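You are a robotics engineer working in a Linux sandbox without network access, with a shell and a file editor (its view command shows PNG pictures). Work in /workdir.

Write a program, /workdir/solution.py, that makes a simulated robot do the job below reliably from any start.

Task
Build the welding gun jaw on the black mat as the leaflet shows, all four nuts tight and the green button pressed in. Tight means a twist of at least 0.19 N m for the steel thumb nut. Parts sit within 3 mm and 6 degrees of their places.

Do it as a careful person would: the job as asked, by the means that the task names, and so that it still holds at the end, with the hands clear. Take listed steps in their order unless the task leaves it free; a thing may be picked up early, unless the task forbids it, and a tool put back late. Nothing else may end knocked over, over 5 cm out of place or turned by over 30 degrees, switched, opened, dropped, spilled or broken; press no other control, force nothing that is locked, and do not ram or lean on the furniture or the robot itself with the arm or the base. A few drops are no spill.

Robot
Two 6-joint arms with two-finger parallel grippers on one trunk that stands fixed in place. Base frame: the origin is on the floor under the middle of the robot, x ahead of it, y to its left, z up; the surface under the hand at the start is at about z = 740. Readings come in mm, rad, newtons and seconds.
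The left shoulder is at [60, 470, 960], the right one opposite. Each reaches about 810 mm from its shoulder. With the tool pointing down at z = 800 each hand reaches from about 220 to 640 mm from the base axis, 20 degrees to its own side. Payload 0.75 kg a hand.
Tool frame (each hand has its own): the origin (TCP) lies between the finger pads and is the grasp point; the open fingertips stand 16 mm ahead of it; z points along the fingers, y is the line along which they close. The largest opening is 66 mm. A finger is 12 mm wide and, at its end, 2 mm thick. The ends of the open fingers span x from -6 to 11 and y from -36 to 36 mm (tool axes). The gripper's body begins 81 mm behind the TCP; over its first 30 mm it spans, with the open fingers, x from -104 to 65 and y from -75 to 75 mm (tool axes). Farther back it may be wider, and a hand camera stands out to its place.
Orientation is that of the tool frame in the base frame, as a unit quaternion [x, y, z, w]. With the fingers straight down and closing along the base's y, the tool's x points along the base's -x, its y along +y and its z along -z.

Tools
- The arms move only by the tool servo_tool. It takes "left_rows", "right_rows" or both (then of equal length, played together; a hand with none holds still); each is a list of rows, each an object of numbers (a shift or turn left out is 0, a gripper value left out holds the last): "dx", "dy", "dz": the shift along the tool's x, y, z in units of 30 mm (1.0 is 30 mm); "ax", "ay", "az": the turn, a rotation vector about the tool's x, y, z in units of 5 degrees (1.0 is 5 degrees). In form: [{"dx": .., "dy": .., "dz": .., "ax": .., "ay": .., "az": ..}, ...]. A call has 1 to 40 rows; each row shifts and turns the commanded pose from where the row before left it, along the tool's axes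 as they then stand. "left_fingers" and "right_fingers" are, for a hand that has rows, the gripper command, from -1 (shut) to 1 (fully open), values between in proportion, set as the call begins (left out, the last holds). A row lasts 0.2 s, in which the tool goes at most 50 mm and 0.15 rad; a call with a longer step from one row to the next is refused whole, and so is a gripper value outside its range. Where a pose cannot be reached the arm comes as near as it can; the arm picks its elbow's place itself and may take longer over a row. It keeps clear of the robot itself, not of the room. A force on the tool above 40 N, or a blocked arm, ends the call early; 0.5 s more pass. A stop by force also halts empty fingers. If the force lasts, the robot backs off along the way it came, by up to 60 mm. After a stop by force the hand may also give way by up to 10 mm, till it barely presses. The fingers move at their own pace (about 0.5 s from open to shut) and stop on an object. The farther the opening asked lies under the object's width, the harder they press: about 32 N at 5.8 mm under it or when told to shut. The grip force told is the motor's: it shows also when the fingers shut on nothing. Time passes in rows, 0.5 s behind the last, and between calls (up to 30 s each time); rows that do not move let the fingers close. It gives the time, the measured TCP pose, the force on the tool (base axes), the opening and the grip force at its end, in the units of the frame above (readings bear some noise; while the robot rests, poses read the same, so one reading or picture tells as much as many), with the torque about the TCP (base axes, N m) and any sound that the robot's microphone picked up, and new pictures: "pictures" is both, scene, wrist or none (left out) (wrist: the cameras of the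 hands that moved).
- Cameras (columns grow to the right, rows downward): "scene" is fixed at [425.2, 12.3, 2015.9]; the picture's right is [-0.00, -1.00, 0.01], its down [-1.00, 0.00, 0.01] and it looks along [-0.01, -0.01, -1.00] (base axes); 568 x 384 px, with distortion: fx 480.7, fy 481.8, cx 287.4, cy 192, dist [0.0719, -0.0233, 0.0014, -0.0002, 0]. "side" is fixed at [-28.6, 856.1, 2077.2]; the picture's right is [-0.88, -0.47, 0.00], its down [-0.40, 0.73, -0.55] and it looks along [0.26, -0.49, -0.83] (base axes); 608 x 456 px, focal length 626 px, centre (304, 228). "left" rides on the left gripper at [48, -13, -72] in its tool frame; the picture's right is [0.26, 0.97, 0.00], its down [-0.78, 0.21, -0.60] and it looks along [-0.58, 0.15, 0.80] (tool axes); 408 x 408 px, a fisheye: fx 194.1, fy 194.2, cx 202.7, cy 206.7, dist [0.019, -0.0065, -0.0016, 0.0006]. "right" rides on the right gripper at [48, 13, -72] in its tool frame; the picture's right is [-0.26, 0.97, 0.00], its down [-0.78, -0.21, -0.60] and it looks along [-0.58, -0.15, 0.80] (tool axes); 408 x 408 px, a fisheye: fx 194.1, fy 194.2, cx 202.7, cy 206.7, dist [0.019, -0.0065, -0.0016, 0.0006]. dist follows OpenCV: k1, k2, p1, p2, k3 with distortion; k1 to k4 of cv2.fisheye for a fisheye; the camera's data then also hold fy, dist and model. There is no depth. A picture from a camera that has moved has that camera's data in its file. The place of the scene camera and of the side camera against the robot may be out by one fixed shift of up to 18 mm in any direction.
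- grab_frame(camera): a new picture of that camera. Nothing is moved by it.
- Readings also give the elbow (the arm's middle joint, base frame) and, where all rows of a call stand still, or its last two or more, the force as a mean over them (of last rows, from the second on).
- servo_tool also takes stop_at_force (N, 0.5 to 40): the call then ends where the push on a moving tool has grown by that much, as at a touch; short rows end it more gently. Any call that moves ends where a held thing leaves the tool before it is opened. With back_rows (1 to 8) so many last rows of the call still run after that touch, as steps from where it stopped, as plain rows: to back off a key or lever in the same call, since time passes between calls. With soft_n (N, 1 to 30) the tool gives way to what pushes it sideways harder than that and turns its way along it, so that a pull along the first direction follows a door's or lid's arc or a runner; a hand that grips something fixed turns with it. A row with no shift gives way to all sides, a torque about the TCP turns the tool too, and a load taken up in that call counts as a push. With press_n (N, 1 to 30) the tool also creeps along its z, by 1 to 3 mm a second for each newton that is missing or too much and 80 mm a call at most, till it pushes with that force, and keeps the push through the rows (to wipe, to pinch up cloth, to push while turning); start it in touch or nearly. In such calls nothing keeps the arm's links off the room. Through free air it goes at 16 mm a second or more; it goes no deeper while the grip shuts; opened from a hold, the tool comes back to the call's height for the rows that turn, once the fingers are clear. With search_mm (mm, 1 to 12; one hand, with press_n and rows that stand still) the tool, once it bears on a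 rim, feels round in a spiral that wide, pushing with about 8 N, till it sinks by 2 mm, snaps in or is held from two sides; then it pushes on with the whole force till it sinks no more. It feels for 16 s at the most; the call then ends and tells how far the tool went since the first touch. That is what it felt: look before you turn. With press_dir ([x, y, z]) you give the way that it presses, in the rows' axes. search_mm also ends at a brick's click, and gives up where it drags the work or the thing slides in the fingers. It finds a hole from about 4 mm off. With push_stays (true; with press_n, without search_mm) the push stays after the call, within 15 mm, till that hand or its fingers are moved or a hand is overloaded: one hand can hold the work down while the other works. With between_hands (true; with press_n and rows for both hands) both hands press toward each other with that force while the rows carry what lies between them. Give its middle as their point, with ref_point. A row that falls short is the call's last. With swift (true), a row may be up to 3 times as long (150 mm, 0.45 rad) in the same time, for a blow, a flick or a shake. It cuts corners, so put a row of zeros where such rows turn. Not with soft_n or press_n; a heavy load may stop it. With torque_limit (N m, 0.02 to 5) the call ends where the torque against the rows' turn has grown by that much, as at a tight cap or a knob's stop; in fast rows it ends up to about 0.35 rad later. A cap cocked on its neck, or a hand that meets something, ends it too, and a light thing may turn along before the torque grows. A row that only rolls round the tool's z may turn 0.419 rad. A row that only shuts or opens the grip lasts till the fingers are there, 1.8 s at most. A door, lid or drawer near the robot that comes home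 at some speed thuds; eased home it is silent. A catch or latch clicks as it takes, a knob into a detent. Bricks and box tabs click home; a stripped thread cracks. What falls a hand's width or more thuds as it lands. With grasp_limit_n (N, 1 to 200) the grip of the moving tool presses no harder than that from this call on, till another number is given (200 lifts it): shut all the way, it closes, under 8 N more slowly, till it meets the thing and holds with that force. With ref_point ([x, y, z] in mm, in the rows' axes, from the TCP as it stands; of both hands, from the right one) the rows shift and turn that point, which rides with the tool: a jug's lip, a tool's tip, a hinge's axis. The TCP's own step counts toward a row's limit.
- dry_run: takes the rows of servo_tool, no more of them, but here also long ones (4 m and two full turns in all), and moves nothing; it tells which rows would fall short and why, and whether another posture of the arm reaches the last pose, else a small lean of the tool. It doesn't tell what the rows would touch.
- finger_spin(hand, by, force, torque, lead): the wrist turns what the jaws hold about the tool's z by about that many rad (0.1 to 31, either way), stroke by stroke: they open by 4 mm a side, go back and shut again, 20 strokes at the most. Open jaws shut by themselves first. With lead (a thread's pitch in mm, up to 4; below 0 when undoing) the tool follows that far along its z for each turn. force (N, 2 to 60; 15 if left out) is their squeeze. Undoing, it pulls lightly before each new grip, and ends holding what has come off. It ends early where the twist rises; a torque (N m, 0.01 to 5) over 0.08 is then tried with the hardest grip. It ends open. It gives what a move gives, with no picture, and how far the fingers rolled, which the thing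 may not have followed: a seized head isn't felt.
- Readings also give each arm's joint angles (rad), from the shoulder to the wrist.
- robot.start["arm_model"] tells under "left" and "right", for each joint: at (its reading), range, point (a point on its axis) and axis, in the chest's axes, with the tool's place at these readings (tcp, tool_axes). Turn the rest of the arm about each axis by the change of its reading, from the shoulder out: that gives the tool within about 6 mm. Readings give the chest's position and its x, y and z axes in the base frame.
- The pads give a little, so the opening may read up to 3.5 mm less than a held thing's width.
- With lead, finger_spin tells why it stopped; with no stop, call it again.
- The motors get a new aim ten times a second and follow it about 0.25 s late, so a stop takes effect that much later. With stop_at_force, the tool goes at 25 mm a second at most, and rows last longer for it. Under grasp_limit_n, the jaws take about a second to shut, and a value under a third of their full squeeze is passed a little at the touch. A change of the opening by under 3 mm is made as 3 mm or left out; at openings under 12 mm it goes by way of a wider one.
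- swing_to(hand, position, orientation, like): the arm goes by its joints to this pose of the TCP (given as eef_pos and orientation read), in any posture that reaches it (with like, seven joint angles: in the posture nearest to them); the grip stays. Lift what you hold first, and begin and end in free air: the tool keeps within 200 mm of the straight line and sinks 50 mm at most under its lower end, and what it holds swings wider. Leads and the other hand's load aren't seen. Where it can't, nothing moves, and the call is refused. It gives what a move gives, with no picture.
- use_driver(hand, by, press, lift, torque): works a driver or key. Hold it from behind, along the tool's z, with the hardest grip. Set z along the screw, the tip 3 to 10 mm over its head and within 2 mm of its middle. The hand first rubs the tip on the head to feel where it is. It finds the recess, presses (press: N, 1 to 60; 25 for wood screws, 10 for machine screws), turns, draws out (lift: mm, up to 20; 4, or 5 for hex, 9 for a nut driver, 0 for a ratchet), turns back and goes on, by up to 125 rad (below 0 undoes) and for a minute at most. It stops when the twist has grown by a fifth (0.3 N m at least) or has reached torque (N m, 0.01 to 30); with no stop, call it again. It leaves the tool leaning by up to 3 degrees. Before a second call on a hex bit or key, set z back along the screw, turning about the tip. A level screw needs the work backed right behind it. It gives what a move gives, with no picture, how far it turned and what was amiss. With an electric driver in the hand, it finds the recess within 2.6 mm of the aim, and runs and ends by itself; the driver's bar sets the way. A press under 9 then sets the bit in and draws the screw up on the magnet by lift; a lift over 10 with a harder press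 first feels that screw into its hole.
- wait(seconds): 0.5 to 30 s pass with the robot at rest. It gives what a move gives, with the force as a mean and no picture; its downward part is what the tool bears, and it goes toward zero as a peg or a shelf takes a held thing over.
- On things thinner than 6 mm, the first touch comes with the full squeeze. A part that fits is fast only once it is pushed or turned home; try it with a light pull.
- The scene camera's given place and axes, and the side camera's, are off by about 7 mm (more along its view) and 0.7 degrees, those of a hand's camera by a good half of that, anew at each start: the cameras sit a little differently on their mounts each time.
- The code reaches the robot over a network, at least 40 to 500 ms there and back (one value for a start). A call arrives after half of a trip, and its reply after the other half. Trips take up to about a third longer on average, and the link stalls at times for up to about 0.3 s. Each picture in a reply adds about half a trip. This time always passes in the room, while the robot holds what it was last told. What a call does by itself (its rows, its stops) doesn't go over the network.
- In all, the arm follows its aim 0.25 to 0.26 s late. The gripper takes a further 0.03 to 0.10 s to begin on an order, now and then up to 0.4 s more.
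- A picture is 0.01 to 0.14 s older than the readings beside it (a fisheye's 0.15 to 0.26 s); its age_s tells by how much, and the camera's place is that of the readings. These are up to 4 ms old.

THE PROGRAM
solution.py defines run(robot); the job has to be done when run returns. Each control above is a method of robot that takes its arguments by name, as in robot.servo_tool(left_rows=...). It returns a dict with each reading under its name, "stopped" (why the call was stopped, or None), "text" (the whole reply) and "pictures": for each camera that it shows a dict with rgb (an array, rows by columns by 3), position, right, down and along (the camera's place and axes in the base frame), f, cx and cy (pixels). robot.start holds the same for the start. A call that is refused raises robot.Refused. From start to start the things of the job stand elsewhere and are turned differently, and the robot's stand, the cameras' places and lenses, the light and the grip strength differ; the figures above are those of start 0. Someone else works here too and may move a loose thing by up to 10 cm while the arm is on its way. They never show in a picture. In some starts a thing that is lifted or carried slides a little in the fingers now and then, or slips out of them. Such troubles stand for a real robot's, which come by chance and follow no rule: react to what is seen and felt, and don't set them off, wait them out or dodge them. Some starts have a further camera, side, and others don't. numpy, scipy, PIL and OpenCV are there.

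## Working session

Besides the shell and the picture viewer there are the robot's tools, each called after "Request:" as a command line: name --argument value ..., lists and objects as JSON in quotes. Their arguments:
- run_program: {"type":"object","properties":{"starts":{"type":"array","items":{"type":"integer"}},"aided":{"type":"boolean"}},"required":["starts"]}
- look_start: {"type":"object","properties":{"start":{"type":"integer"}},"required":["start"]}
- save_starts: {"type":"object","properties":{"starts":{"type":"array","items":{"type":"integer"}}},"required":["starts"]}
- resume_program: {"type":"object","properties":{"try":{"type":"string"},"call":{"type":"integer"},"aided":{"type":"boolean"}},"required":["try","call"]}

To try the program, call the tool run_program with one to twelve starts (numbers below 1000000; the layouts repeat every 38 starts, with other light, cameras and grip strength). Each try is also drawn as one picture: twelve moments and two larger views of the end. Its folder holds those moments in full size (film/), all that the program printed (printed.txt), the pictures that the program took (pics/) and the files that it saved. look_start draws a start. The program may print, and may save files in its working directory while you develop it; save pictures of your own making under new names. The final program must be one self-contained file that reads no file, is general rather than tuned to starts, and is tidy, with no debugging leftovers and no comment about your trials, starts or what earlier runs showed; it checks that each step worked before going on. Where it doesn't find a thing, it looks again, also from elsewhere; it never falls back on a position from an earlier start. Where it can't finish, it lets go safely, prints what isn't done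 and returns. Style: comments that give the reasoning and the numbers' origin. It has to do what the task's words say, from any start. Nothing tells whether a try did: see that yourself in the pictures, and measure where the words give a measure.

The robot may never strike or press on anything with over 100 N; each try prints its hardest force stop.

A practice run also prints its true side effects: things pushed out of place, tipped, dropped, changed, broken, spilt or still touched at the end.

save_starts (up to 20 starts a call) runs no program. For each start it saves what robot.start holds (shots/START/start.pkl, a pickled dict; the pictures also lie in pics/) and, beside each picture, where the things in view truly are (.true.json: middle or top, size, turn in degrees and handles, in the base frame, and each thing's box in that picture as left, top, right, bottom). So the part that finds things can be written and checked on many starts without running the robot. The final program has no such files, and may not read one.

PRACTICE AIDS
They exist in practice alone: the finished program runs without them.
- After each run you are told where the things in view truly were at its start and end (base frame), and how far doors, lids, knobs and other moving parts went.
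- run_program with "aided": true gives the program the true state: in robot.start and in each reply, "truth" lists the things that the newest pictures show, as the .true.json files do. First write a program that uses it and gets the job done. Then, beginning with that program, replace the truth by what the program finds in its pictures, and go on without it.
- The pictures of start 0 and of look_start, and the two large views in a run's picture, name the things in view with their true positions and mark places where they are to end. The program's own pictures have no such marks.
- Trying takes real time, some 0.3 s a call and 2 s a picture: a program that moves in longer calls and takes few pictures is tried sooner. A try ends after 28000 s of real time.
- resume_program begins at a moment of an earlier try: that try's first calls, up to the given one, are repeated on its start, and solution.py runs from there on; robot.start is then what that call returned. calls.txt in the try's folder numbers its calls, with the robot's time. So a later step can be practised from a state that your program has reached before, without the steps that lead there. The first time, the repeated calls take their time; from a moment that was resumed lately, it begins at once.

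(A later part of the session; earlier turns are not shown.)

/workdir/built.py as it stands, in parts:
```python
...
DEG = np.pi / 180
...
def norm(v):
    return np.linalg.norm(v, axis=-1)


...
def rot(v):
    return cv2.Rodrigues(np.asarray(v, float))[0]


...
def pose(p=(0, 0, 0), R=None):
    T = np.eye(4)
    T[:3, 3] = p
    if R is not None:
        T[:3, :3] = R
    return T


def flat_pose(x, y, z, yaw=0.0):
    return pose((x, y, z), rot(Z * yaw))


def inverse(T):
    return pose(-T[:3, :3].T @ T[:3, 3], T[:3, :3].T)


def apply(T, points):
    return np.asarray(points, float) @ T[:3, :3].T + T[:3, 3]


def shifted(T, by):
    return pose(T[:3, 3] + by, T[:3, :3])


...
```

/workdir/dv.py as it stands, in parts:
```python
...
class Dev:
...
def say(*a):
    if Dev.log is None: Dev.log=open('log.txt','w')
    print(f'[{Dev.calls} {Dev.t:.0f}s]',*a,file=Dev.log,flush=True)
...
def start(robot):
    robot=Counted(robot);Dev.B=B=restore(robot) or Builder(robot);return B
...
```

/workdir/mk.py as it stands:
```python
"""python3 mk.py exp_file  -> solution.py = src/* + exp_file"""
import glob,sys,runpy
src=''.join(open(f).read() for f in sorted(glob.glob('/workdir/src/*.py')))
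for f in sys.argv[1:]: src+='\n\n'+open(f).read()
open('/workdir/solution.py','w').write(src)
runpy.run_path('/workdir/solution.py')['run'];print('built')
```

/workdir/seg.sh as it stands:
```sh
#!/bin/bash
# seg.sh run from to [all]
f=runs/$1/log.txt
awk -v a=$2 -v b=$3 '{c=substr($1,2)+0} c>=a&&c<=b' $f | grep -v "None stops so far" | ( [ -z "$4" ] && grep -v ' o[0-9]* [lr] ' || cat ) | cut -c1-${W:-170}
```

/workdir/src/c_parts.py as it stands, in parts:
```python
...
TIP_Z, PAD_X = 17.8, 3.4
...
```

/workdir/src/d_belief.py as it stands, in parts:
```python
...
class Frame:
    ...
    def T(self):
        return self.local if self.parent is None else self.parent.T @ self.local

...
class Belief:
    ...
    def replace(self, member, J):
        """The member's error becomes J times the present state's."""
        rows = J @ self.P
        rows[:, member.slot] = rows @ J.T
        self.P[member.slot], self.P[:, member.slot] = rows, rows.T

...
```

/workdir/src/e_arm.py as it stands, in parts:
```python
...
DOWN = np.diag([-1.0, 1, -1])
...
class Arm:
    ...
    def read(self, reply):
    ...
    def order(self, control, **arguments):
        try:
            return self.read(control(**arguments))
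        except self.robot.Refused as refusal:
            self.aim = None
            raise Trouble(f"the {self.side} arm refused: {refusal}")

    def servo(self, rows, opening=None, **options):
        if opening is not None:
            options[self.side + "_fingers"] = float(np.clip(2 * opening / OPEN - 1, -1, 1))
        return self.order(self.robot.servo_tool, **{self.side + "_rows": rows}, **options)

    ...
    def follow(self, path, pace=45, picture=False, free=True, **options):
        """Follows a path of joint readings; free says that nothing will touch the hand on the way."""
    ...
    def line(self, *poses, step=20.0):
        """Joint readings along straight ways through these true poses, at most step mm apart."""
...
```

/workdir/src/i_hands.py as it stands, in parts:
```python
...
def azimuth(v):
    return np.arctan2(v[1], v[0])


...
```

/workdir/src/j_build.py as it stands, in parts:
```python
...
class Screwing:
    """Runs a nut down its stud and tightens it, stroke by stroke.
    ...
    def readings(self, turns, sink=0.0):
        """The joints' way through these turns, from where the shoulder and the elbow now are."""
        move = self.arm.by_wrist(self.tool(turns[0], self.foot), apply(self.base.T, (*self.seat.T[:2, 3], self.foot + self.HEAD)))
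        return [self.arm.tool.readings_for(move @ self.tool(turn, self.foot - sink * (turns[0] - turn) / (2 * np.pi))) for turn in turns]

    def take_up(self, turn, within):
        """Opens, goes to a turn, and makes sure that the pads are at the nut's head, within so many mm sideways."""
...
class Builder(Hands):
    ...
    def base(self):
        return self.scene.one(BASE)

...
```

```bash
cd /workdir && ./seg.sh 047_start3 752 790 | grep -v "made\|foot"; echo; ./seg.sh 047_start37 668 692| grep -v "made\|foot"; echo; ./seg.sh 047_start1 760 800| grep -v "made\|foot"
```

```text
[752 2371s] SEAT 19 green button wall 3073 cpu 123
[754 2378s]   confirm green button True [505. 513. 748.] [('button', 92, 0.99, 1), ('button', 66, 0.73, 57), ('button', 52, 0.55, 91), ('button', 47, 0.51, 179)] cpu0.4
[754 2378s]   plan left g0 cost 1.04 tilt 2 q6 5 open 36 rise 0.0  -> GOAL [460. 155. 786.] tilt 0 q6 -7 open 36 rise 0.0  cpu0.1
[757 2385s]   hold w18.4 mid [ 3.17  0.02 13.43]
[758 2387s]   plan left g4 cost 1.02  -> GOAL [460. 155. 786.] tilt 0 q6 -7 open 35 rise 0.5  cpu0.0
[760 2394s]      gate 46 h 48.3 miss [-1.94  2.22  0.35  0.03  0.08]
[761 2396s]      gate 46 h 46.0 miss [-1.7   2.18  0.98 -0.05  0.12]
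[761 2396s]      wobble
[762 2400s]      gate 46 h 43.6 miss [ 1.02  1.51  0.83 -0.24 -0.04]
[764 2404s] SEAT 19 green button wall 3135 cpu 124
[765 2405s]   RESULT [ 0.43 -0.03 -0.83] z 42.2 tilt 0.7 base [365.75 206.26] -91.1
[765 2405s]   plan left g2 cost 1.01  -> GOAL [460. 154. 785.] tilt 1 q6 -7 open 16 rise 0.0  cpu0.0
[769 2414s]    REPLY servo_tool None heard: snap
[771 2417s]   TROUBLE the button has not gone in
[777 2428s]   WORK at [365.8 206.7] -91.1 cpu0.2
[777 2428s] SEAT 19 green button wall 3168 cpu 125
[778 2430s]   RESULT [ 0.47  0.56 -3.32] z 39.7 tilt 1.6 base [365.78 206.62] -91.1
[778 2430s]   plan left g2 cost 1.01  -> GOAL [461. 154. 783.] tilt 2 q6 -7 open 16 rise 0.0  cpu0.0
[784 2444s]    REPLY servo_tool stopped in row 7 (left hand): the force on the tool passed its limit at 40 N (the readings are from after the stop); the commanded pose is
[786 2446s] SLIDE [ 31.15 -35.38   0.36   0.16   0.18   1.93]
[786 2446s]   plan left g0 cost 1.05 tilt 1 q6 48 open 35 rise 0.0  -> GOAL [398. 170. 781.] tilt 0 q6 46 open 35 rise 0.0  cpu0.0

[668 2016s]      gate 46 h 42.9 miss [1.16 0.78 0.1  0.05 0.1 ]
[670 2019s] SEAT 19 green button wall 2670 cpu 120
[671 2020s]   RESULT [ 0.12 -0.27 -1.48] z 41.5 tilt 0.8 base [406.72 229.74] -92.9
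[671 2020s]   plan left g2 cost 1.02  -> GOAL [499. 175. 784.] tilt 1 q6 -1 open 16 rise 0.0  cpu0.0
[674 2026s]    REPLY servo_tool None heard: snap
[679 2036s]   TROUBLE the button has not gone in
[685 2048s]   WORK at [406.9 229.6] -93.0 cpu0.2
[685 2048s] SEAT 19 green button wall 2715 cpu 121
[686 2049s]   RESULT [ 0.2   0.24 -2.76] z 40.2 tilt 1.8 base [406.85 229.59] -93.0
[686 2049s]   plan left g2 cost 1.02  -> GOAL [500. 174. 783.] tilt 2 q6 -1 open 16 rise 0.0  cpu0.0

[760 2215s]      gate 46 h 45.6 miss [ 0.85  0.82 -0.   -0.08 -0.09]
[760 2215s]      wobble
[761 2219s]      gate 46 h 45.7 miss [ 2.12  2.3   0.61 -0.38 -0.24]
[762 2223s]      gate 46 h 45.6 miss [-0.09 -1.02 -0.26  0.12  0.14]
[763 2225s]      gate 46 h 45.5 miss [-0.07 -0.74 -0.15  0.17 -0.06]
[763 2225s]      wobble
[764 2229s]    track green button 0.70
[764 2229s]      gate 46 h 45.8 miss [ 1.68  1.1   0.54 -0.48 -0.31]
[765 2232s]      gate 46 h 46.0 miss [-0.89 -0.7  -0.21 -0.01 -0.24]
[766 2234s]      gate 46 h 45.8 miss [ 1.44  2.85  0.43 -0.07 -0.25]
[766 2234s]      wobble
[767 2238s]    track green button 0.64
[767 2238s]      gate 46 h 46.0 miss [ 2.38  2.69  0.58 -0.06 -0.03]
[768 2242s]    track green button 0.69
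[768 2242s]      gate 46 h 45.7 miss [-1.13 -2.87 -0.07  0.64  0.07]
[769 2244s]      gate 46 h 45.8 miss [ 0.21  1.85  0.23 -0.03 -0.47]
[769 2244s]      wobble
[770 2248s]    track green button 0.66
[770 2248s]      gate 46 h 46.3 miss [-1.04  2.    1.25 -0.34 -0.25]
[771 2250s]      gate 46 h 51.9 miss [ 1.41  1.83  0.21 -0.16 -0.2 ]
[772 2253s]    track green button 0.66
[772 2253s]      gate 46 h 46.3 miss [ 1.52  1.62  0.07 -0.36 -0.21]
[772 2253s]      wobble
[773 2257s]      gate 46 h 46.5 miss [-0.34  2.94  0.43 -0.33 -0.38]
[774 2261s]      gate 46 h 50.0 miss [ 0.55 -1.06  0.28  0.12 -0.3 ]
[775 2263s]    track green button 0.68
[775 2263s]      gate 46 h 46.2 miss [ 1.74 -0.03 -0.45 -0.09 -0.19]
[775 2263s]      wobble
[776 2267s]    track green button 0.67
[776 2267s]      gate 46 h 46.4 miss [ 0.81  3.09 -0.04 -0.55 -0.14]
[777 2270s]    track green button 0.66
[777 2270s]      gate 46 h 51.1 miss [ 1.55  1.04 -0.32 -0.16  0.01]
[778 2273s]    track green button 0.67
[778 2273s]      gate 46 h 46.1 miss [ 1.18  0.8   0.21 -0.22 -0.02]
[778 2273s]      wobble
[779 2277s]    track green button 0.67
[779 2277s]      gate 46 h 46.0 miss [ 1.07  2.76  0.25 -0.23 -0.33]
[779 2277s]   TROUBLE the green button does not go on
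[783 2283s]   plan left g4 cost 1.08  -> GOAL [280.  20. 740.] tilt 8 q6 -4 open 35 rise 0.1  cpu0.1
[789 2299s]   WORK at [355.7  81.5] -91.6 cpu0.3
[791 2306s]   confirm green button True [280.  21. 748.] [('button', 92, 1.0, 1), ('button', 70, 0.73, 55), ('button', 59, 0.52, 180), ('button', 49, 0.54, 91)] cpu0.4
[791 2306s]   plan left g0 cost 1.18 tilt 9 q6 -5 open 36 rise 0.0  -> GOAL [449.  29. 786.] tilt 8 q6 62 open 36 rise 0.0  cpu0.1
[795 2314s]   hold w18.4 mid [ 7.23  0.03 16.69]
[796 2316s]   plan left g4 cost 1.15  -> GOAL [449.  29. 786.] tilt 9 q6 62 open 35 rise 0.0  cpu0.0
[798 2322s]      gate 46 h 73.6 miss [-0.68  1.06 -0.05 -0.01  0.18]
[799 2324s]      gate 46 h 49.0 miss [-1.08  0.64  0.25 -0.26 -0.16]
[800 2327s]      gate 46 h 41.0 miss [-0.1   0.39  0.15 -0.28 -0.14]
```

```bash
cd /workdir && for r in 10 4; do grep "SEAT 1[5-9]\|stroke\|TIGHT\|made" runs/047_start$r/log.txt | awk '/made/ {if ($4+0>60) next} {print}' | sed 's/^\[[0-9]* [0-9]*s\]//; s/F\[.*\] w/w/' | cut -c1-110 | grep -v SEAT | tr -s ' ' | tr '\n' ';' | sed 's/stroke/\nstroke/g'; echo; done
```

```text
 
stroke left lean 1 arc 322 cpu0.3; made 38 M[0.15] w23.7; made 45 M[0.09, 0.18, 0.1, 0.04, 0.03, 0.2] w23.7; made 45 M[0.04, 0.12, 0.07, -0.03, 0.01, 0.22] w23.7; made 23 M[0.06, 0.22, 0.07] w23.8; TIGHT 0.22 foot 0.7; 
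stroke left lean 1 arc 322 cpu0.3; made 15 M[0.2, 0.12] w24.0; made 45 M[0.16, 0.0, -0.04, 0.02, 0.19, 0.13] w24.0; made 15 M[0.21, 0.07] w24.0; made 15 M[0.2, 0.1] w23.8; made 45 M[0.19, 0.11, 0.01, -0.04, 0.14, 0.16] w23.8; made 45 M[0.17, 0.14, 0.07, 0.0, 0.13, 0.03] w23.8; made 45 M[0.16, 0.14, 0.1, -0.02, 0.08, 0.13] w23.8; made 45 M[0.12, 0.16, 0.08, -0.01, 0.08, 0.16] w23.8; made 45 M[0.06, 0.16, 0.11, 0.02, 0.12, 0.15] w23.7; made 45 M[0.04, 0.15, 0.1, -0.01, 0.03, 0.13] w23.7; TIGHT 0.15 foot 0.5; 
stroke right lean 15 arc 172 cpu0.2; made 37 M[0.13] w23.5; made 7 M[0.29] w23.7; TIGHT 0.29 foot 1.6; 
stroke left lean 1 arc 322 cpu0.1; made 45 M[0.08, 0.02, 0.12, 0.15, 0.13, 0.15] w23.7; made 45 M[-0.01, 0.06, 0.14, 0.08, -0.07, 0.09] w23.5; made 45 M[0.02, 0.06, 0.13, 0.13, 0.04, 0.09] w23.5; made 38 M[0.06, 0.06, 0.22, 0.23, 0.17] w23.7; made 45 M[0.11, 0.11, 0.05, 0.05, 0.23, 0.1] w24.0; TIGHT 0.23 foot 2.6; 
stroke left lean 1 arc 322 cpu0.3; made 45 M[0.19, 0.1, 0.02, -0.04, 0.19, 0.17] w23.8; made 45 M[0.11, 0.13, 0.06, -0.03, 0.13, 0.12] w23.8; made 45 M[0.1, 0.14, 0.06, 0.03, 0.15, 0.15] w23.8; made 45 M[0.06, 0.13, 0.1, 0.02, 0.07, 0.15] w23.7; made 45 M[0.07, 0.18, 0.08, 0.03, 0.09, 0.17] w23.7; made 45 M[0.07, 0.13, 0.11, -0.01, 0.04, 0.2] w23.7; made 45 M[-0.01, 0.16, 0.06, 0.04, 0.0, 0.21] w23.7; made 23 M[0.02, 0.22, 0.12] w24.0; TIGHT 0.22 foot 0.5; 
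stroke left lean 1 arc 322 cpu0.3; made 45 M[0.17, 0.11, 0.01, 0.1, 0.15, 0.08] w24.0; made 45 M[0.19, 0.09, -0.02, 0.12, 0.18, 0.11] w24.0; made 45 M[0.17, 0.07, 0.0, 0.05, 0.2, 0.09] w24.0; made 45 M[0.16, 0.07, 0.02, 0.12, 0.11, 0.12] w24.0; made 45 M[0.17, 0.06, 0.03, 0.13, 0.19, 0.13] w24.0; made 45 M[0.14, 0.06, 0.03, 0.04, 0.13, 0.06] w24.0; made 45 M[0.14, 0.08, 0.0, 0.11, 0.11, 0.1] w24.0; made 45 M[0.15, 0.08, -0.05, 0.08, 0.15, 0.1] w24.0; made 45 M[0.15, 0.11, 0.01, 0.13, 0.19, 0.07] w24.0; made 15 M[0.21, 0.09] w24.0; TIGHT 0.21 foot 1.1; 
stroke right lean 15 arc 172 cpu0.2; made 22 M[0.21, 0.25, 0.15] w23.8; made 22 M[0.05, 0.23, 0.16] w23.8; TIGHT 0.25 foot 1.6; 
stroke left lean 1 arc 322 cpu0.2; made 45 M[0.12, 0.05, 0.1, 0.11, 0.04, 0.07] w23.5; made 38 M[0.04, 0.07, 0.09, 0.23, 0.1] w23.7; made 15 M[0.22, 0.12] w24.0; TIGHT 0.23 foot 1.3;
 
stroke right lean 10 arc 157 cpu0.1; made 15 M[0.25, 0.15] w23.8; made 15 M[0.22, 0.16] w23.8; TIGHT 0.25 foot 1.3; 
stroke right lean 1 arc 322 cpu0.2; made 45 M[0.15, 0.17, 0.13, 0.06, 0.06, 0.19] w23.7; made 30 M[0.08, 0.21, 0.18, 0.1] w23.8; made 30 M[0.07, 0.2, 0.18, 0.06] w23.8; made 45 M[-0.05, 0.19, 0.16, 0.08, -0.03, 0.12] w23.4; made 30 M[0.01, 0.18, 0.2, 0.06] w23.8; made 45 M[-0.01, 0.13, 0.19, 0.09, 0.0, 0.12] w23.4; made 45 M[0.02, 0.11, 0.19, 0.09, 0.03, 0.16] w23.4; made 30 M[0.01, 0.15, 0.22, 0.12] w23.8; made 45 M[0.04, 0.12, 0.17, 0.13, -0.04, 0.04] w23.4; made 30 M[0.03, 0.07, 0.21, 0.12] w23.8; TIGHT 0.21 foot 0.7; 
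stroke right lean 15 arc 172 cpu0.2; made 37 M[0.3] w23.5; made 15 M[0.2, 0.09] w23.8; made 45 M[0.18, 0.15, 0.05, 0.19, 0.19, 0.12] w23.8; made 37 M[0.18, 0.15, 0.03, 0.28, 0.19] w23.8; made 22 M[0.21, 0.17, 0.01] w23.7; made 15 M[0.21, 0.15] w23.8; TIGHT 0.21 foot 1.5; 
stroke right lean 30 arc 90 cpu0.1; made 45 M[0.02, 0.07, 0.05, 0.09, 0.12, 0.01] w23.4; made 45 M[0.01, 0.17, 0.12, 0.17, 0.17, 0.22] w23.4; made 45 M[0.02, 0.16, 0.16, 0.16, 0.08, 0.12] w23.5; made 45 M[0.08, 0.07, 0.21, 0.16, 0.18, 0.08] w23.8; made 45 M[0.15, 0.05, -0.01, 0.19, 0.27, 0.15] w23.8; made 15 M[0.22, 0.16] w23.8; made 22 M[0.23, 0.21, 0.14] w23.8; TIGHT 0.23 foot 0.6; 
stroke right lean 10 arc 150 cpu0.2; made 22 M[0.22, 0.2, 0.13] w23.8; TIGHT 0.25 foot 0.9; 
stroke right lean 1 arc 322 cpu0.2; made 30 M[-0.03, 0.19, 0.21, 0.1] w23.8; TIGHT 0.21 foot 0.6; 
stroke right lean 15 arc 172 cpu0.2; made 37 M[0.17, 0.13, 0.04, 0.21, 0.29] w23.5; TIGHT 0.29 foot 1.3; 
stroke right lean 30 arc 90 cpu0.1; made 22 M[0.1, 0.25, 0.19] w23.8; TIGHT 0.25 foot 0.8;
```

```bash
cd /workdir; grep "SEAT 1[5-7]" runs/047_start10/log.txt; ./seg.sh 047_start10 466 541 | grep -v "foot [0-9.]* miss" | cut -c1-120 | tail -42; grep -n "^NUT" -A3 src/c_parts.py; grep -l finger_spin x*.py
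```

```text
[440 1654s] SEAT 15 thumb nut wall 1712 cpu 100
[466 1740s] SEAT 15 thumb nut wall 1771 cpu 103
[541 1994s] SEAT 16 thumb nut wall 2101 cpu 106
[553 2035s] SEAT 16 thumb nut wall 2138 cpu 107
[679 2366s] SEAT 17 thumb nut wall 2567 cpu 110
[692 2411s] SEAT 17 thumb nut wall 2608 cpu 111
[466 1740s] SEAT 15 thumb nut wall 1771 cpu 103
[467 1742s]   RESULT [-0.14 -0.25  1.14] z 60.1 tilt 0.6 base [387.9   70.33] -97.0
[467 1742s]   stroke left lean 1 arc 322 cpu0.3
[468 1749s]     TRUE {'top': (-97, 0, [781.0, 821.0])}
[469 1752s]     TRUE {'top': (-97, 0, [781.0, 821.0])}
[471 1766s]    made 322 M[-0.02] F[ 2.3 -4.4  1.9] w24.0
[473 1778s]     TRUE {'top': (-97, 0, [781.0, 821.0])}
[476 1791s]    made 322 M[0.01] F[-3.1  3.7  3. ] w23.5
[478 1803s]     TRUE {'top': (-97, 0, [781.0, 821.0])}
[482 1818s]    made 322 M[0.0] F[ 1.4 -2.2  3.9] w23.5
[484 1830s]     TRUE {'top': (-97, 0, [781.0, 821.0])}
[487 1844s]    made 322 M[-0.01] F[ 1.7 -1.4  4.9] w23.8
[489 1856s]     TRUE {'top': (-97, 0, [781.0, 821.0])}
[492 1869s]    made 322 M[0.02] F[ 0.5 -2.5  5.2] w24.0
[494 1881s]     TRUE {'top': (-97, 0, [781.0, 821.0])}
[504 1902s]    made 322 M[0.04, 0.03, 0.03, -0.01, -0.01, -0.01, 0.0, 0.03, 0.02] F[-3.8  4.4 -2.3] w23.5
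[506 1914s]     TRUE {'top': (-97, 0, [781.0, 821.0])}
[515 1934s]    made 322 M[0.01, 0.05, -0.03, 0.0, -0.01, 0.07, -0.05, 0.1, 0.03] F[-2.3  1.5  1.3] w23.8
[517 1947s]     TRUE {'top': (-97, 0, [781.0, 822.0])}
[519 1952s]    made 38 M[0.15] F[ 0.4 -0.1  8.5] w23.7
[520 1957s]     TRUE {'top': (-97, 0, [781.0, 822.0])}
[527 1967s]    made 45 M[0.09, 0.18, 0.1, 0.04, 0.03, 0.2] F[0.3 0.1 9.2] w23.7
[528 1970s]     TRUE {'top': (-97, 0, [781.0, 822.0])}
[535 1981s]    made 45 M[0.04, 0.12, 0.07, -0.03, 0.01, 0.22] F[ 1.  -1.6  4.1] w23.7
[536 1984s]     TRUE {'top': (-97, 0, [781.0, 822.0])}
[540 1990s]    made 23 M[0.06, 0.22, 0.07] F[-6.7  6.4 -0.5] w23.8
[541 1994s]   TIGHT 0.22 foot 0.7
[541 1994s] SEAT 16 thumb nut wall 2101 cpu 106
99:NUT = turned("thumb nut", 4, [(0, 4.6, 17), (4.6, 15.4, 24.2)], 9, "steel")
100-PIN = turned("link pin", 1, [(0, 14, 5.6), (14, 22.6, 13.6)], None, "steel")
101-BUTTON = turned("green button", 1, [(0, 6.8, 11.3), (6.8, 17, 19.6)], None, "green")
102-SMALL = (BUSH, SLEEVE, SPACER, NUT, PIN, BUTTON, WHITE_WASHER, BROWN_WASHER)
```

```bash
cd /workdir && grep -n "PAD_X\b.*=\|TIP_Z.*=" src/c_parts.py | head -3; cat > x13.py <<'E'
def main(robot):
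    B=start(robot);Dev.limit=9e9;Dev.B=None
    seat=B.seats[15];S=Screwing(B,seat);arm=S.arm;tq=lambda r:r[arm.side+'_wrist_torque'][2]
    mid=S.turns[len(S.turns)//2]
    def profile(tag,steps):
        S.take_up(mid,2.0)
        turns=mid-np.cumsum(np.r_[0,steps])*DEG;path=S.readings(turns)
        r=arm.follow(path[:1]*4,free=False,opening=0);say(tag,'grip',r[arm.side+'_grip_force'],'w',arm.width,'q6',round(arm.q[5]/DEG,1),'F',arm.force)
        out=[];q0=path[0][5]
        for q in path[1:]:
            r=arm.follow([q],free=False,opening=0);out.append(f'{(q[5]-q0)/DEG:.1f}:{(arm.q[5]-q0)/DEG:.1f}/{tq(r):.2f}/{arm.width:.1f}')
        S.turn=turns[-1];say(' '.join(out))
    profile('A',[2.5]*24)
    profile('B',[2.5]*2+[-.5]*6+[.5]*6+[2.5]*2+[-.5]*6+[.5]*6+[2.5]*2+[-.5]*6)
    S.take_up(mid,2.0)
    arm.follow(arm.line(arm.T@pose((PAD_X,0,0))),8)
    for k in range(2):
        r=arm.order(robot.finger_spin,hand=arm.side,by=1.5,force=60,torque=0.35);say('SPIN',r['text'][-300:].replace('\n',' | '),tq(r),arm.q[5]/DEG)
    arm.aim=None;S.turn=None
    arm.follow(arm.line(shifted(arm.T,25*Z)),15,opening=36)
    profile('C',[2.5]*16)
    S.take_up(mid,2.0);arm.follow([arm.q]*4,free=False,opening=0)
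    for k in range(2):
        r=arm.servo([{'az':4.7}]*2+[{}],opening=0);say('FAST',tq(r),r['stopped'],arm.q[5]/DEG)
        r=arm.servo([{}]*3+[{'az':-4.7}]*2+[{}],opening=36);arm.servo([{}]*3,opening=0)
    arm.servo([{}]*3,opening=36)
    arm.aim=None;S.turn=None
    arm.follow(arm.line(shifted(arm.T,25*Z)),15,opening=36)
    profile('D',[2.5]*16)
E
python3 mk.py dv.py x13.py
```

```text
108:TIP_Z, PAD_X = 17.8, 3.4
built
```

Request:
resume_program --try "047_start10" --call 541 --aided true

```text
start 10: the program ran to its end; ended at 2203 s after 126 calls; force stops 0; side effects: gun nut2 is still touched; picture: runs/048_start10/film.png
truly, at the start (base frame, mm): brown insulating strip middle [239.0, -368.0, 755.0], turned -89.0 degrees; white insulating sleeve middle [245.0, 130.0, 755.0], turned -31.0 degrees; white thrust washer middle [530.0, 337.0, 769.0], turned -90.0 degrees; brown insulating washer middle [530.0, 187.0, 768.0], turned -90.0 degrees; brown insulating strip middle [297.0, -367.0, 755.0], turned -89.0 degrees; white insulating sleeve middle [299.0, 302.0, 761.0], turned -109.0 degrees; white thrust washer middle [530.0, 262.0, 769.0], turned -90.0 degrees; brown insulating washer middle [475.0, 187.0, 768.0], turned -90.0 degrees; straight copper arm middle [317.0, -96.0, 749.0], turned -95.0 degrees; brass pivot bush middle [507.0, 140.0, 755.0], turned -38.0 degrees; hooked copper arm middle [280.0, 257.0, 749.0], turned -90.0 degrees; small air cylinder middle [373.0, -398.0, 754.0], turned -83.0 degrees; steel link pin middle [284.0, 420.0, 751.0], turned 101.0 degrees; black spacer middle [594.0, 166.0, 749.0], turned 43.0 degrees; blue handle plate middle [549.0, -383.0, 760.0], turned 83.0 degrees; green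 trigger button middle [589.0, 318.0, 749.0], turned 168.0 degrees
truly, at the end (base frame, mm): brown insulating strip middle [381.0, 20.0, 778.0], turned 83.0 degrees; white insulating sleeve middle [386.0, 66.0, 766.0], turned -29.0 degrees; white thrust washer middle [422.0, -59.0, 778.0], turned -155.0 degrees; brown insulating washer middle [375.0, -28.0, 792.0], turned -127.0 degrees; brown insulating strip middle [380.0, 19.0, 754.0], turned 82.0 degrees; white insulating sleeve middle [375.0, -28.0, 766.0], turned 15.0 degrees; white thrust washer middle [422.0, -58.0, 754.0], turned -171.0 degrees; brown insulating washer middle [386.0, 65.0, 791.0], turned -129.0 degrees; straight copper arm middle [379.0, -61.0, 766.0], turned -96.0 degrees; brass pivot bush middle [422.0, -58.0, 766.0], turned -21.0 degrees; hooked copper arm middle [439.0, -99.0, 766.0], turned -97.0 degrees; small air cylinder middle [479.0, -1.0, 765.0], turned -97.0 degrees; steel link pin middle [471.0, -64.0, 769.0], turned 140.0 degrees; black spacer middle [486.0, 60.0, 772.0], turned -8.0 degrees; blue handle plate middle [429.0, 0.0, 801.0], turned -97.0 degrees; green trigger button middle [589.0, 318.0, 749.0], turned 168.0 degrees
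```

```bash
cd /workdir; grep -v " o[0-9]* [lr] \|TRUE" runs/048_start10/log.txt | cut -c1-900
```

```text
[541 0s] restored /workdir/runs/047_start10/ck_541_1993.8.pkl 0.02800000000000001
[541 0s]   stroke left lean 1 arc 322 cpu0.3
[546 2003s]    foot 0.9 miss [0.7 0.2 0.7] base [386.5  72.2] -96.8
[547 2005s] A grip 21.8 w 24.0 q6 -0.8 F [ 3.07 -3.55 -1.  ]
[571 2036s] 2.5:1.7/0.13/24.0 5.0:4.3/0.10/24.0 7.6:7.1/0.06/24.0 10.1:9.8/0.09/23.8 12.6:12.3/0.04/23.7 15.1:14.9/0.04/23.7 17.6:17.1/0.11/23.5 20.2:19.2/0.19/23.5 22.7:21.7/0.21/23.5 25.2:24.3/0.25/23.7 27.7:26.7/0.20/23.7 30.2:29.8/0.16/23.8 32.7:32.1/0.14/24.0 35.3:34.6/0.09/24.0 37.8:37.2/0.11/24.0 40.3:40.0/0.08/23.8 42.8:42.4/0.07/23.8 45.3:45.4/0.04/23.7 47.8:47.4/0.08/23.5 50.3:49.7/0.14/23.5 52.9:51.8/0.18/23.5 55.4:54.2/0.25/23.5 57.9:57.2/0.20/23.7 60.4:59.2/0.20/23.8
[572 2040s]    foot 0.7 miss [-0.9  1.  -2.2] base [386.4  72.3] -96.8
[573 2042s] B grip 21.7 w 23.8 q6 -0.9 F [-1.3   2.13  2.58]
[609 2088s] 2.5:1.6/0.11/23.8 5.0:4.3/0.20/24.0 4.5:4.5/0.08/24.0 4.0:4.5/0.03/24.0 3.5:3.9/-0.08/24.0 3.0:3.3/-0.03/24.0 2.5:2.7/-0.08/24.0 2.0:2.6/-0.05/23.8 2.5:2.5/0.01/23.8 3.0:2.6/0.08/23.8 3.5:2.9/0.16/23.8 4.0:3.4/0.15/24.0 4.5:3.8/0.12/24.0 5.0:4.3/0.12/24.0 7.6:6.9/0.12/24.0 10.1:9.8/0.15/24.0 9.6:9.8/-0.04/24.0 9.1:9.6/-0.09/24.0 8.6:9.3/-0.16/24.0 8.1:8.5/-0.11/24.0 7.6:8.0/-0.15/24.0 7.1:7.7/-0.17/24.0 7.6:7.6/-0.08/24.0 8.1:7.7/0.07/24.0 8.6:7.8/0.07/24.0 9.1:8.5/0.08/24.0 9.6:9.2/0.07/23.8 10.1:9.8/0.07/23.8 12.6:12.1/0.05/23.8 15.1:15.1/0.06/23.7 14.6:15.1/-0.05/23.7 14.1:14.8/-0.11/23.7 13.6:14.1/-0.15/23.7 13.1:13.7/-0.18/23.7 12.6:13.5/-0.13/23.7 12.1:13.1/-0.18/23.7
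[610 2091s]    foot 0.7 miss [ 0.7 -0.3 -0.1] base [386.5  72.1] -96.8
[611 2092s] SPIN  65.9 | right_grip_force: 0.0 | right_joint angles: [-0.588, -0.124, 0.0, 1.913, 0.066, 1.358, -0.625] | right_elbow: [78.2, -481.9, 1265.1] | chest position: [0.0, -0.0, 959.8] | chest axes: [[1.0, 0.0, 0.0], [0.0, 1.0, 0.0], [0.0, 0.0, 1.0]] | fingers rolled: 1.047 | strokes: 2 | stopped: the grip shut on nothing 0.02 81.99026048322081
[611 2092s] SPIN ht_grip_force: 0.0 | right_joint angles: [-0.588, -0.124, 0.0, 1.913, 0.066, 1.358, -0.625] | right_elbow: [78.2, -481.9, 1265.1] | chest position: [0.0, -0.0, 959.8] | chest axes: [[1.0, 0.0, 0.0], [0.0, 1.0, 0.0], [0.0, 0.0, 1.0]] | fingers rolled: 0.0 | strokes: 0 | stopped: the jaws are shut, and hold nothing 0.01 81.99026048322081
[617 2130s]    foot 0.7 miss [-1.2  0.1 -0.2] base [387.7  65.2] -96.6
[618 2132s] C grip 22.2 w 24.0 q6 -1.7 F [-7.02  8.8   2.11]
[634 2152s] 2.5:1.6/0.18/24.0 5.0:4.7/0.12/24.0 7.6:7.3/0.08/23.8 10.1:9.7/0.04/23.8 12.6:12.5/-0.03/23.7 15.1:14.8/0.12/23.5 17.6:16.9/0.16/23.5 20.2:19.1/0.19/23.5 22.7:21.5/0.26/23.5 25.2:24.2/0.22/23.7 27.7:26.8/0.19/23.8 30.2:29.1/0.18/23.8 32.7:32.1/0.19/24.0 35.3:34.5/0.12/24.0 37.8:37.4/0.08/24.0 40.3:39.7/0.08/23.8
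[636 2159s]    foot 0.7 miss [-0.7 -0.8  0.3] base [387.5  65. ] -96.5
[638 2162s] FAST 0.12 None 44.51882068166496
[641 2168s] FAST 0.07 None 44.576116461178046
[648 2180s]    foot 0.8 miss [ 0.4 -0.1 -1.4] base [387.2  64.6] -96.3
[649 2182s] D grip 21.9 w 23.8 q6 -1.6 F [-1.09  0.99  1.95]
[665 2203s] 2.5:2.0/0.12/24.0 5.0:4.6/0.07/24.0 7.6:7.1/0.04/24.0 10.1:9.6/0.03/23.8 12.6:12.7/0.05/23.8 15.1:15.0/-0.01/23.7 17.6:17.1/0.10/23.5 20.2:19.4/0.16/23.5 22.7:22.0/0.15/23.5 25.2:24.1/0.23/23.7 27.7:27.0/0.21/23.7 30.2:29.3/0.21/23.8 32.7:31.8/0.16/23.8 35.3:34.5/0.15/24.0 37.8:37.2/0.11/24.0 40.3:40.0/0.07/24.0
```

```bash
cd /workdir && cat > x13.py <<'E'
def main(robot):
    B=start(robot);Dev.limit=9e9;Dev.B=None
    seat=B.seats[15];S=Screwing(B,seat);arm=S.arm;tq=lambda r:r[arm.side+'_wrist_torque'][2]
    mid=S.turns[len(S.turns)//2]
    for step,n in ((7.5,9),(2.5,26),(22,4)):
      for limit in (.16,.19,.22,.25,.29,.34):
        S.take_up(mid,2.0)
        turns=mid-np.arange(n)*step*DEG;path=S.readings(turns)
        if step<10: r=arm.follow(path[:1]*4+path[1:],free=False,opening=0,torque_limit=limit)
        else: r=arm.servo([{}]*4+[{'az':step/5}]*3+[{}],opening=0,torque_limit=limit);arm.aim=None
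        say('LIM',step,limit,bool(r['stopped']),round((arm.q[5]-path[0][5])/DEG,1),tq(r),arm.width)
        S.turn=turns[np.argmin([norm(q-arm.q) for q in path])]
        if not r['stopped']: break
E
python3 mk.py dv.py x13.py
```

```text
built
```

Request:
resume_program --try "047_start10" --call 541

```text
start 10: the program ran to its end; ended at 2049 s after 17 calls; force stops 0; side effects: gun nut2 is still touched; picture: runs/049_start10/film.png
truly, at the start (base frame, mm): brown insulating strip middle [239.0, -368.0, 755.0], turned -89.0 degrees; white insulating sleeve middle [245.0, 130.0, 755.0], turned -31.0 degrees; white thrust washer middle [530.0, 337.0, 769.0], turned -90.0 degrees; brown insulating washer middle [530.0, 187.0, 768.0], turned -90.0 degrees; brown insulating strip middle [297.0, -367.0, 755.0], turned -89.0 degrees; white insulating sleeve middle [299.0, 302.0, 761.0], turned -109.0 degrees; white thrust washer middle [530.0, 262.0, 769.0], turned -90.0 degrees; brown insulating washer middle [475.0, 187.0, 768.0], turned -90.0 degrees; straight copper arm middle [317.0, -96.0, 749.0], turned -95.0 degrees; brass pivot bush middle [507.0, 140.0, 755.0], turned -38.0 degrees; hooked copper arm middle [280.0, 257.0, 749.0], turned -90.0 degrees; small air cylinder middle [373.0, -398.0, 754.0], turned -83.0 degrees; steel link pin middle [284.0, 420.0, 751.0], turned 101.0 degrees; black spacer middle [594.0, 166.0, 749.0], turned 43.0 degrees; blue handle plate middle [549.0, -383.0, 760.0], turned 83.0 degrees; green trigger button middle [589.0, 318.0, 749.0], turned 168.0 degrees
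truly, at the end (base frame, mm): brown insulating washer middle [374.0, -20.0, 792.0], turned -128.0 degrees; brown insulating strip middle [380.0, 27.0, 754.0], turned 81.0 degrees; brown insulating washer middle [386.0, 73.0, 791.0], turned -129.0 degrees; straight copper arm middle [378.0, -53.0, 766.0], turned -97.0 degrees; hooked copper arm middle [437.0, -92.0, 766.0], turned -97.0 degrees; small air cylinder middle [478.0, 6.0, 765.0], turned -98.0 degrees; steel link pin middle [469.0, -57.0, 769.0], turned 139.0 degrees; blue handle plate middle [429.0, 7.0, 801.0], turned -97.0 degrees; green trigger button middle [589.0, 318.0, 749.0], turned 168.0 degrees; steel thumb nut middle [499.0, 406.0, 748.0], turned -136.0 degrees; steel thumb nut middle [398.0, 451.0, 748.0], turned -14.0 degrees; steel thumb nut middle [386.0, 74.0, 802.0], turned 122.0 degrees; steel thumb nut middle [346.0, 357.0, 766.0], turned -5.0 degrees; blue stud plate middle [429.0, 7.0, 775.0], turned -97.0 degrees; grey parts board middle [455.0, 262.0, 754.0], turned -90.0 degrees; grey strip rest middle [267.0, -367.0, 746.0], turned -89.0 degrees
```

```bash
cd /workdir; grep -v " o[0-9]* [lr] \|TRUE" runs/049_start10/log.txt | cut -c1-300
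```

```text
[541 0s] restored /workdir/runs/047_start10/ck_541_1993.8.pkl 0.02800000000000001
[541 0s]   stroke left lean 1 arc 322 cpu0.3
[543 1999s]    foot 0.5 miss [ 1.3  1.4 -1.2] base [386.5  72.2] -96.9
[544 2004s] LIM 7.5 0.16 False 59.6 0.18 23.8
[546 2010s]    foot 0.8 miss [ 0.6 -0.3  0.1] base [386.8  72.4] -96.9
[547 2018s] LIM 2.5 0.16 False 62.5 0.18 24.0
[548 2022s]    foot 0.9 miss [ 0.4  1.5 -0.7] base [386.9  72.5] -96.9
[549 2025s]    REPLY servo_tool stopped in row 7 (left hand): the torque grew by the amount asked; the commanded pose is now the measured one stopped in row 7 (left hand): the torque grew by the amount asked; the commanded pose is now the measured one
[549 2025s] LIM 22 0.16 True 28.5 -0.05 24.0
[551 2029s]    foot 0.9 miss [-1.3 -0.5 -2. ] base [387.1  72.7] -97.0
[552 2032s]    REPLY servo_tool stopped in row 8 (left hand): the torque grew by the amount asked; the commanded pose is now the measured one stopped in row 8 (left hand): the torque grew by the amount asked; the commanded pose is now the measured one
[552 2032s] LIM 22 0.19 True 55.3 0.01 23.7
[554 2036s]    foot 0.8 miss [-0.3  0.1 -1.6] base [386.8  72.5] -97.0
[555 2040s]    REPLY servo_tool stopped in row 8 (left hand): the torque grew by the amount asked; the commanded pose is now the measured one stopped in row 8 (left hand): the torque grew by the amount asked; the commanded pose is now the measured one
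[555 2040s] LIM 22 0.22 True 56.0 -0.02 23.7
[557 2045s]    foot 1.0 miss [0.2 0.  1.3] base [386.8  72.5] -96.9
[558 2049s] LIM 22 0.25 False 65.3 0.09 23.7
```

```bash
cd /workdir && cat > x13.py <<'E'
def main(robot):
    B=start(robot);Dev.limit=9e9;Dev.B=None
    seat=B.seats[15];S=Screwing(B,seat);arm=S.arm;tq=lambda r:r[arm.side+'_wrist_torque'][2]
    mid=S.turns[len(S.turns)//2];plain=S.grip
    def actual():
        R=(inverse(B.base.T)@arm.T)[:3,:3];y0=(flat_pose(0,0,0,mid)@S.grip)[:3,1];return -((azimuth(R[:,1])-azimuth(y0)+np.pi)%(2*np.pi)-np.pi)/DEG
    def profile(tag,steps=[2.5]*14,show=False):
        S.take_up(mid,2.0)
        turns=mid-np.cumsum(np.r_[0,steps])*DEG;path=S.readings(turns)
        arm.follow(path[:1]*4,free=False,opening=0);out=[]
        for q in path[1:]:
            r=arm.follow([q],free=False,opening=0);out.append((actual(),tq(r),arm.width))
        S.turn=turns[-1];a,t,w=np.array(out)[2:].T
        A=np.c_[np.ones(len(a)),np.cos(a*12*DEG),np.sin(a*12*DEG)];c=np.linalg.lstsq(A,t,rcond=None)[0];d=np.linalg.lstsq(A,w,rcond=None)[0]
        say('PH',tag,f'mean {c[0]:.3f} amp {np.hypot(*c[1:]):.3f} max {t.max():.2f} phase {np.arctan2(c[2],c[1])/DEG/12%30:.1f} wphase {np.arctan2(d[2],d[1])/DEG/12%30:.1f} w {d[0]:.2f}',' '.join(f'{a:.0f}/{t:.2f}' for a,t,w in out) if show else '')
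    def regrip(lean,depth,x=0):
        arm.follow([arm.q]*3+arm.line(shifted(arm.T,20*Z)),15,opening=36);S.turn=None
        S.grip=pose(S.HEAD*Z,rot(Y*lean*DEG)@DOWN)@pose((-PAD_X+x,0,depth-TIP_Z))
    profile('base')
    for lean,depth,x in ((-1,10,0),(-1,13,0),(-1,4,0),(-1,7,3),(-1,7,-3),(25,11,0),(-25,11,0),(-1,7,0)):
        try: regrip(lean,depth,x);profile(f'{lean} {depth} {x}')
        except Trouble as e: say('X',e)
    for k in range(3):
        S.take_up(mid,2.0);arm.follow([arm.q]*4,free=False,opening=0)
        r=arm.servo([{'az':5.1}]*2+[{}],opening=0,swift=True);arm.aim=None;S.turn=mid-51*DEG
    profile('swift')
    profile('back',[-5]*14,True)
    profile('back2',[-5]*8,True)
    profile('again',[4]*32,True)
E
python3 mk.py dv.py x13.py
```

```text
built
```

Request:
resume_program --try "047_start10" --call 541

```text
start 10: the program ran to its end; ended at 2395 s after 258 calls; force stops 0; side effects: gun nut2 is still touched; picture: runs/050_start10/film.png
truly, at the start (base frame, mm): brown insulating strip middle [239.0, -368.0, 755.0], turned -89.0 degrees; white insulating sleeve middle [245.0, 130.0, 755.0], turned -31.0 degrees; white thrust washer middle [530.0, 337.0, 769.0], turned -90.0 degrees; brown insulating washer middle [530.0, 187.0, 768.0], turned -90.0 degrees; brown insulating strip middle [297.0, -367.0, 755.0], turned -89.0 degrees; white insulating sleeve middle [299.0, 302.0, 761.0], turned -109.0 degrees; white thrust washer middle [530.0, 262.0, 769.0], turned -90.0 degrees; brown insulating washer middle [475.0, 187.0, 768.0], turned -90.0 degrees; straight copper arm middle [317.0, -96.0, 749.0], turned -95.0 degrees; brass pivot bush middle [507.0, 140.0, 755.0], turned -38.0 degrees; hooked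 copper arm middle [280.0, 257.0, 749.0], turned -90.0 degrees; small air cylinder middle [373.0, -398.0, 754.0], turned -83.0 degrees; steel link pin middle [284.0, 420.0, 751.0], turned 101.0 degrees; black spacer middle [594.0, 166.0, 749.0], turned 43.0 degrees; blue handle plate middle [549.0, -383.0, 760.0], turned 83.0 degrees; green trigger button middle [589.0, 318.0, 749.0], turned 168.0 degrees
truly, at the end (base frame, mm): brown insulating washer middle [374.0, -17.0, 792.0], turned -130.0 degrees; brown insulating strip middle [381.0, 30.0, 754.0], turned 80.0 degrees; brown insulating washer middle [389.0, 76.0, 791.0], turned -133.0 degrees; straight copper arm middle [376.0, -50.0, 766.0], turned -99.0 degrees; hooked copper arm middle [435.0, -91.0, 766.0], turned -99.0 degrees; small air cylinder middle [478.0, 6.0, 765.0], turned -100.0 degrees; steel link pin middle [468.0, -57.0, 769.0], turned 137.0 degrees; blue handle plate middle [429.0, 8.0, 801.0], turned -100.0 degrees; green trigger button middle [589.0, 318.0, 749.0], turned 168.0 degrees; steel thumb nut middle [499.0, 406.0, 748.0], turned -136.0 degrees; steel thumb nut middle [398.0, 451.0, 748.0], turned -14.0 degrees; steel thumb nut middle [389.0, 77.0, 802.0], turned 101.0 degrees; steel thumb nut middle [346.0, 357.0, 766.0], turned -5.0 degrees; blue stud plate middle [429.0, 8.0, 775.0], turned -99.0 degrees; grey parts board middle [455.0, 262.0, 754.0], turned -90.0 degrees; grey strip rest middle [267.0, -367.0, 746.0], turned -89.0 degrees
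```

```bash
cd /workdir; grep -v " o[0-9]* [lr] \|TRUE" runs/050_start10/log.txt | cut -c1-500
```

```text
[541 0s] restored /workdir/runs/047_start10/ck_541_1993.8.pkl 0.02800000000000001
[541 0s]   stroke left lean 1 arc 322 cpu0.3
[543 1999s]    foot 0.9 miss [0.8 1.6 0.5] base [386.6  72.1] -96.7
[558 2019s] PH base mean 0.137 amp 0.105 max 0.29 phase 24.9 wphase 4.4 w 23.76 
[561 2027s]    foot 0.8 miss [ 1.6 -0.4 -0.1] base [387.   72.4] -97.0
[576 2047s] PH -1 10 0 mean 0.124 amp 0.091 max 0.20 phase 28.9 wphase 6.0 w 23.74 
[579 2054s]    foot 0.9 miss [-1.1  1.   1. ] base [387.3  72.6] -97.1
[594 2074s] PH -1 13 0 mean 0.118 amp 0.069 max 0.19 phase 0.7 wphase 11.5 w 23.65 
[597 2082s]    foot 1.0 miss [-0.3  1.1  0.4] base [387.5  72.7] -97.3
[612 2102s] PH -1 4 0 mean 0.140 amp 0.090 max 0.25 phase 7.7 wphase 16.7 w 23.77 
[615 2110s]    foot 0.9 miss [ 0.4 -0.3 -0.9] base [387.8  72.8] -97.6
[630 2130s] PH -1 7 3 mean 0.181 amp 0.049 max 0.30 phase 6.2 wphase 14.4 w 23.41 
[633 2138s]    foot 1.3 miss [ 0.7 -0.5  1.3] base [389.1  72.6] -97.9
[648 2158s] PH -1 7 -3 mean 0.159 amp 0.091 max 0.28 phase 12.4 wphase 13.5 w 23.49 
[651 2166s]    foot 0.8 miss [ 0.1 -0.1  0.5] base [388.8  74.3] -98.0
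[666 2186s] PH 25 11 0 mean 0.158 amp 0.083 max 0.29 phase 11.8 wphase 19.3 w 23.76 
[669 2197s]    foot 0.8 miss [0.4 1.5 1.5] base [390.8  75.2] -99.2
[684 2217s] PH -25 11 0 mean 0.158 amp 0.050 max 0.25 phase 20.1 wphase 26.4 w 23.73 
[688 2227s]    foot 1.2 miss [-0.  -1.4  1. ] base [391.5  75.6] -99.5
[703 2247s] PH -1 7 0 mean 0.141 amp 0.104 max 0.28 phase 18.9 wphase 27.5 w 23.75 
[704 2250s]    foot 1.1 miss [-1.3 -0.1 -2.8] base [391.3  75.8] -99.5
[711 2263s]    foot 1.1 miss [-0.9 -1.   1. ] base [391.1  75.6] -99.5
[715 2272s]    foot 1.0 miss [-0.9 -1.5 -0.5] base [390.8  75.6] -99.3
[719 2280s]    foot 1.2 miss [-1.5 -0.2 -0. ] base [390.3  75.4] -99.2
[734 2300s] PH swift mean 0.116 amp 0.093 max 0.21 phase 18.6 wphase 26.7 w 23.76 
[737 2307s]    foot 1.1 miss [-1.6 -0.1 -1.5] base [389.8  75.2] -99.1
[752 2327s] PH back mean -0.138 amp 0.083 max -0.05 phase 18.6 wphase 26.4 w 23.74 -5/-0.08 -10/-0.08 -15/-0.05 -19/-0.15 -24/-0.25 -29/-0.18 -34/-0.15 -39/-0.10 -45/-0.05 -49/-0.12 -54/-0.25 -59/-0.16 -64/-0.13 -69/-0.07
[756 2337s]    foot 1.3 miss [-1.6 -0.3 -0.8] base [389.5  75. ] -98.8
[765 2349s] PH back2 mean -0.120 amp 0.113 max 0.04 phase 16.4 wphase 24.4 w 23.80 -4/-0.10 -9/-0.12 -15/0.04 -19/-0.08 -24/-0.23 -29/-0.19 -34/-0.16 -40/-0.09
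[766 2352s]    foot 1.2 miss [ 1.3  0.8 -0.8] base [389.4  74.9] -98.7
[799 2395s] PH again mean 0.131 amp 0.111 max 0.25 phase 16.7 wphase 25.1 w 23.75 4/0.03 7/0.06 11/0.20 15/0.25 19/0.19 24/0.08 28/0.07 32/0.03 36/0.01 39/0.14 43/0.24 47/0.24 51/0.20 56/0.10 60/0.03 64/0.04 68/0.06 71/0.20 75/0.24 79/0.22 84/0.10 88/0.09 92/0.06 96/0.02 99/0.13 103/0.25 107/0.23 112/0.21 115/0.14 120/0.05 124/0.04 128/0.05
```

```bash
cd /workdir && python3 - <<'E'
s=open('x13.py').read()
a=s.index("    profile('base')")
s=s[:a]+'''
    def P(tag):
        if S.grip is not plain: regrip(-1,7);S.grip=plain
        profile(tag,[5]*8)
    def stroke(n=17,**k):
        S.take_up(mid+8*S.STEP,2.0);turns=mid+(8-np.arange(n))*S.STEP;path=S.readings(turns)
        r=arm.follow(path[:1]*4+path[1:],free=False,opening=0,**k);S.turn=turns[np.argmin([norm(q-arm.q) for q in path])]
        say('   stroke',k,bool(r['stopped']),round((turns[0]-S.turn)/DEG),'F',arm.force,'depth',round(S.foot+10-apply(inverse(B.base.T)@arm.T,(PAD_X,0,TIP_Z))[2],1),arm.width)
    P('base')
    for L in (.08,.12,.15): stroke(torque_limit=L)
    stroke();stroke()
    P('plain')
    for lean,depth in ((25,7),(-1,10),(-1,13),(25,11)):
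        regrip(lean,depth);stroke();stroke(torque_limit=.16);stroke(torque_limit=.2)
        P(f'{lean} {depth}')
'''
open('x13.py','w').write(s)
E
python3 mk.py dv.py x13.py
```

```text
built
```

Request:
resume_program --try "047_start10" --call 541

```text
start 10: the program ran to its end; ended at 2347 s after 128 calls; force stops 0; side effects: gun nut2 is still touched; picture: runs/051_start10/film.png
truly, at the start (base frame, mm): brown insulating strip middle [239.0, -368.0, 755.0], turned -89.0 degrees; white insulating sleeve middle [245.0, 130.0, 755.0], turned -31.0 degrees; white thrust washer middle [530.0, 337.0, 769.0], turned -90.0 degrees; brown insulating washer middle [530.0, 187.0, 768.0], turned -90.0 degrees; brown insulating strip middle [297.0, -367.0, 755.0], turned -89.0 degrees; white insulating sleeve middle [299.0, 302.0, 761.0], turned -109.0 degrees; white thrust washer middle [530.0, 262.0, 769.0], turned -90.0 degrees; brown insulating washer middle [475.0, 187.0, 768.0], turned -90.0 degrees; straight copper arm middle [317.0, -96.0, 749.0], turned -95.0 degrees; brass pivot bush middle [507.0, 140.0, 755.0], turned -38.0 degrees; hooked copper arm middle [280.0, 257.0, 749.0], turned -90.0 degrees; small air cylinder middle [373.0, -398.0, 754.0], turned -83.0 degrees; steel link pin middle [284.0, 420.0, 751.0], turned 101.0 degrees; black spacer middle [594.0, 166.0, 749.0], turned 43.0 degrees; blue handle plate middle [549.0, -383.0, 760.0], turned 83.0 degrees; green trigger button middle [589.0, 318.0, 749.0], turned 168.0 degrees
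truly, at the end (base frame, mm): brown insulating washer middle [376.0, -18.0, 791.0], turned -132.0 degrees; brown insulating strip middle [386.0, 28.0, 754.0], turned 77.0 degrees; brown insulating washer middle [395.0, 75.0, 791.0], turned -137.0 degrees; straight copper arm middle [378.0, -51.0, 766.0], turned -101.0 degrees; hooked copper arm middle [434.0, -94.0, 766.0], turned -101.0 degrees; small air cylinder middle [482.0, 0.0, 765.0], turned -102.0 degrees; steel link pin middle [469.0, -62.0, 769.0], turned 135.0 degrees; blue handle plate middle [433.0, 5.0, 801.0], turned -102.0 degrees; green trigger button middle [589.0, 318.0, 749.0], turned 168.0 degrees; steel thumb nut middle [499.0, 406.0, 748.0], turned -136.0 degrees; steel thumb nut middle [398.0, 451.0, 748.0], turned -14.0 degrees; steel thumb nut middle [395.0, 75.0, 802.0], turned 43.0 degrees; steel thumb nut middle [346.0, 357.0, 766.0], turned -5.0 degrees; blue stud plate middle [433.0, 5.0, 775.0], turned -101.0 degrees; grey parts board middle [455.0, 262.0, 754.0], turned -90.0 degrees; leaflet middle [749.0, -64.0, 873.0], turned -88.0 degrees
```

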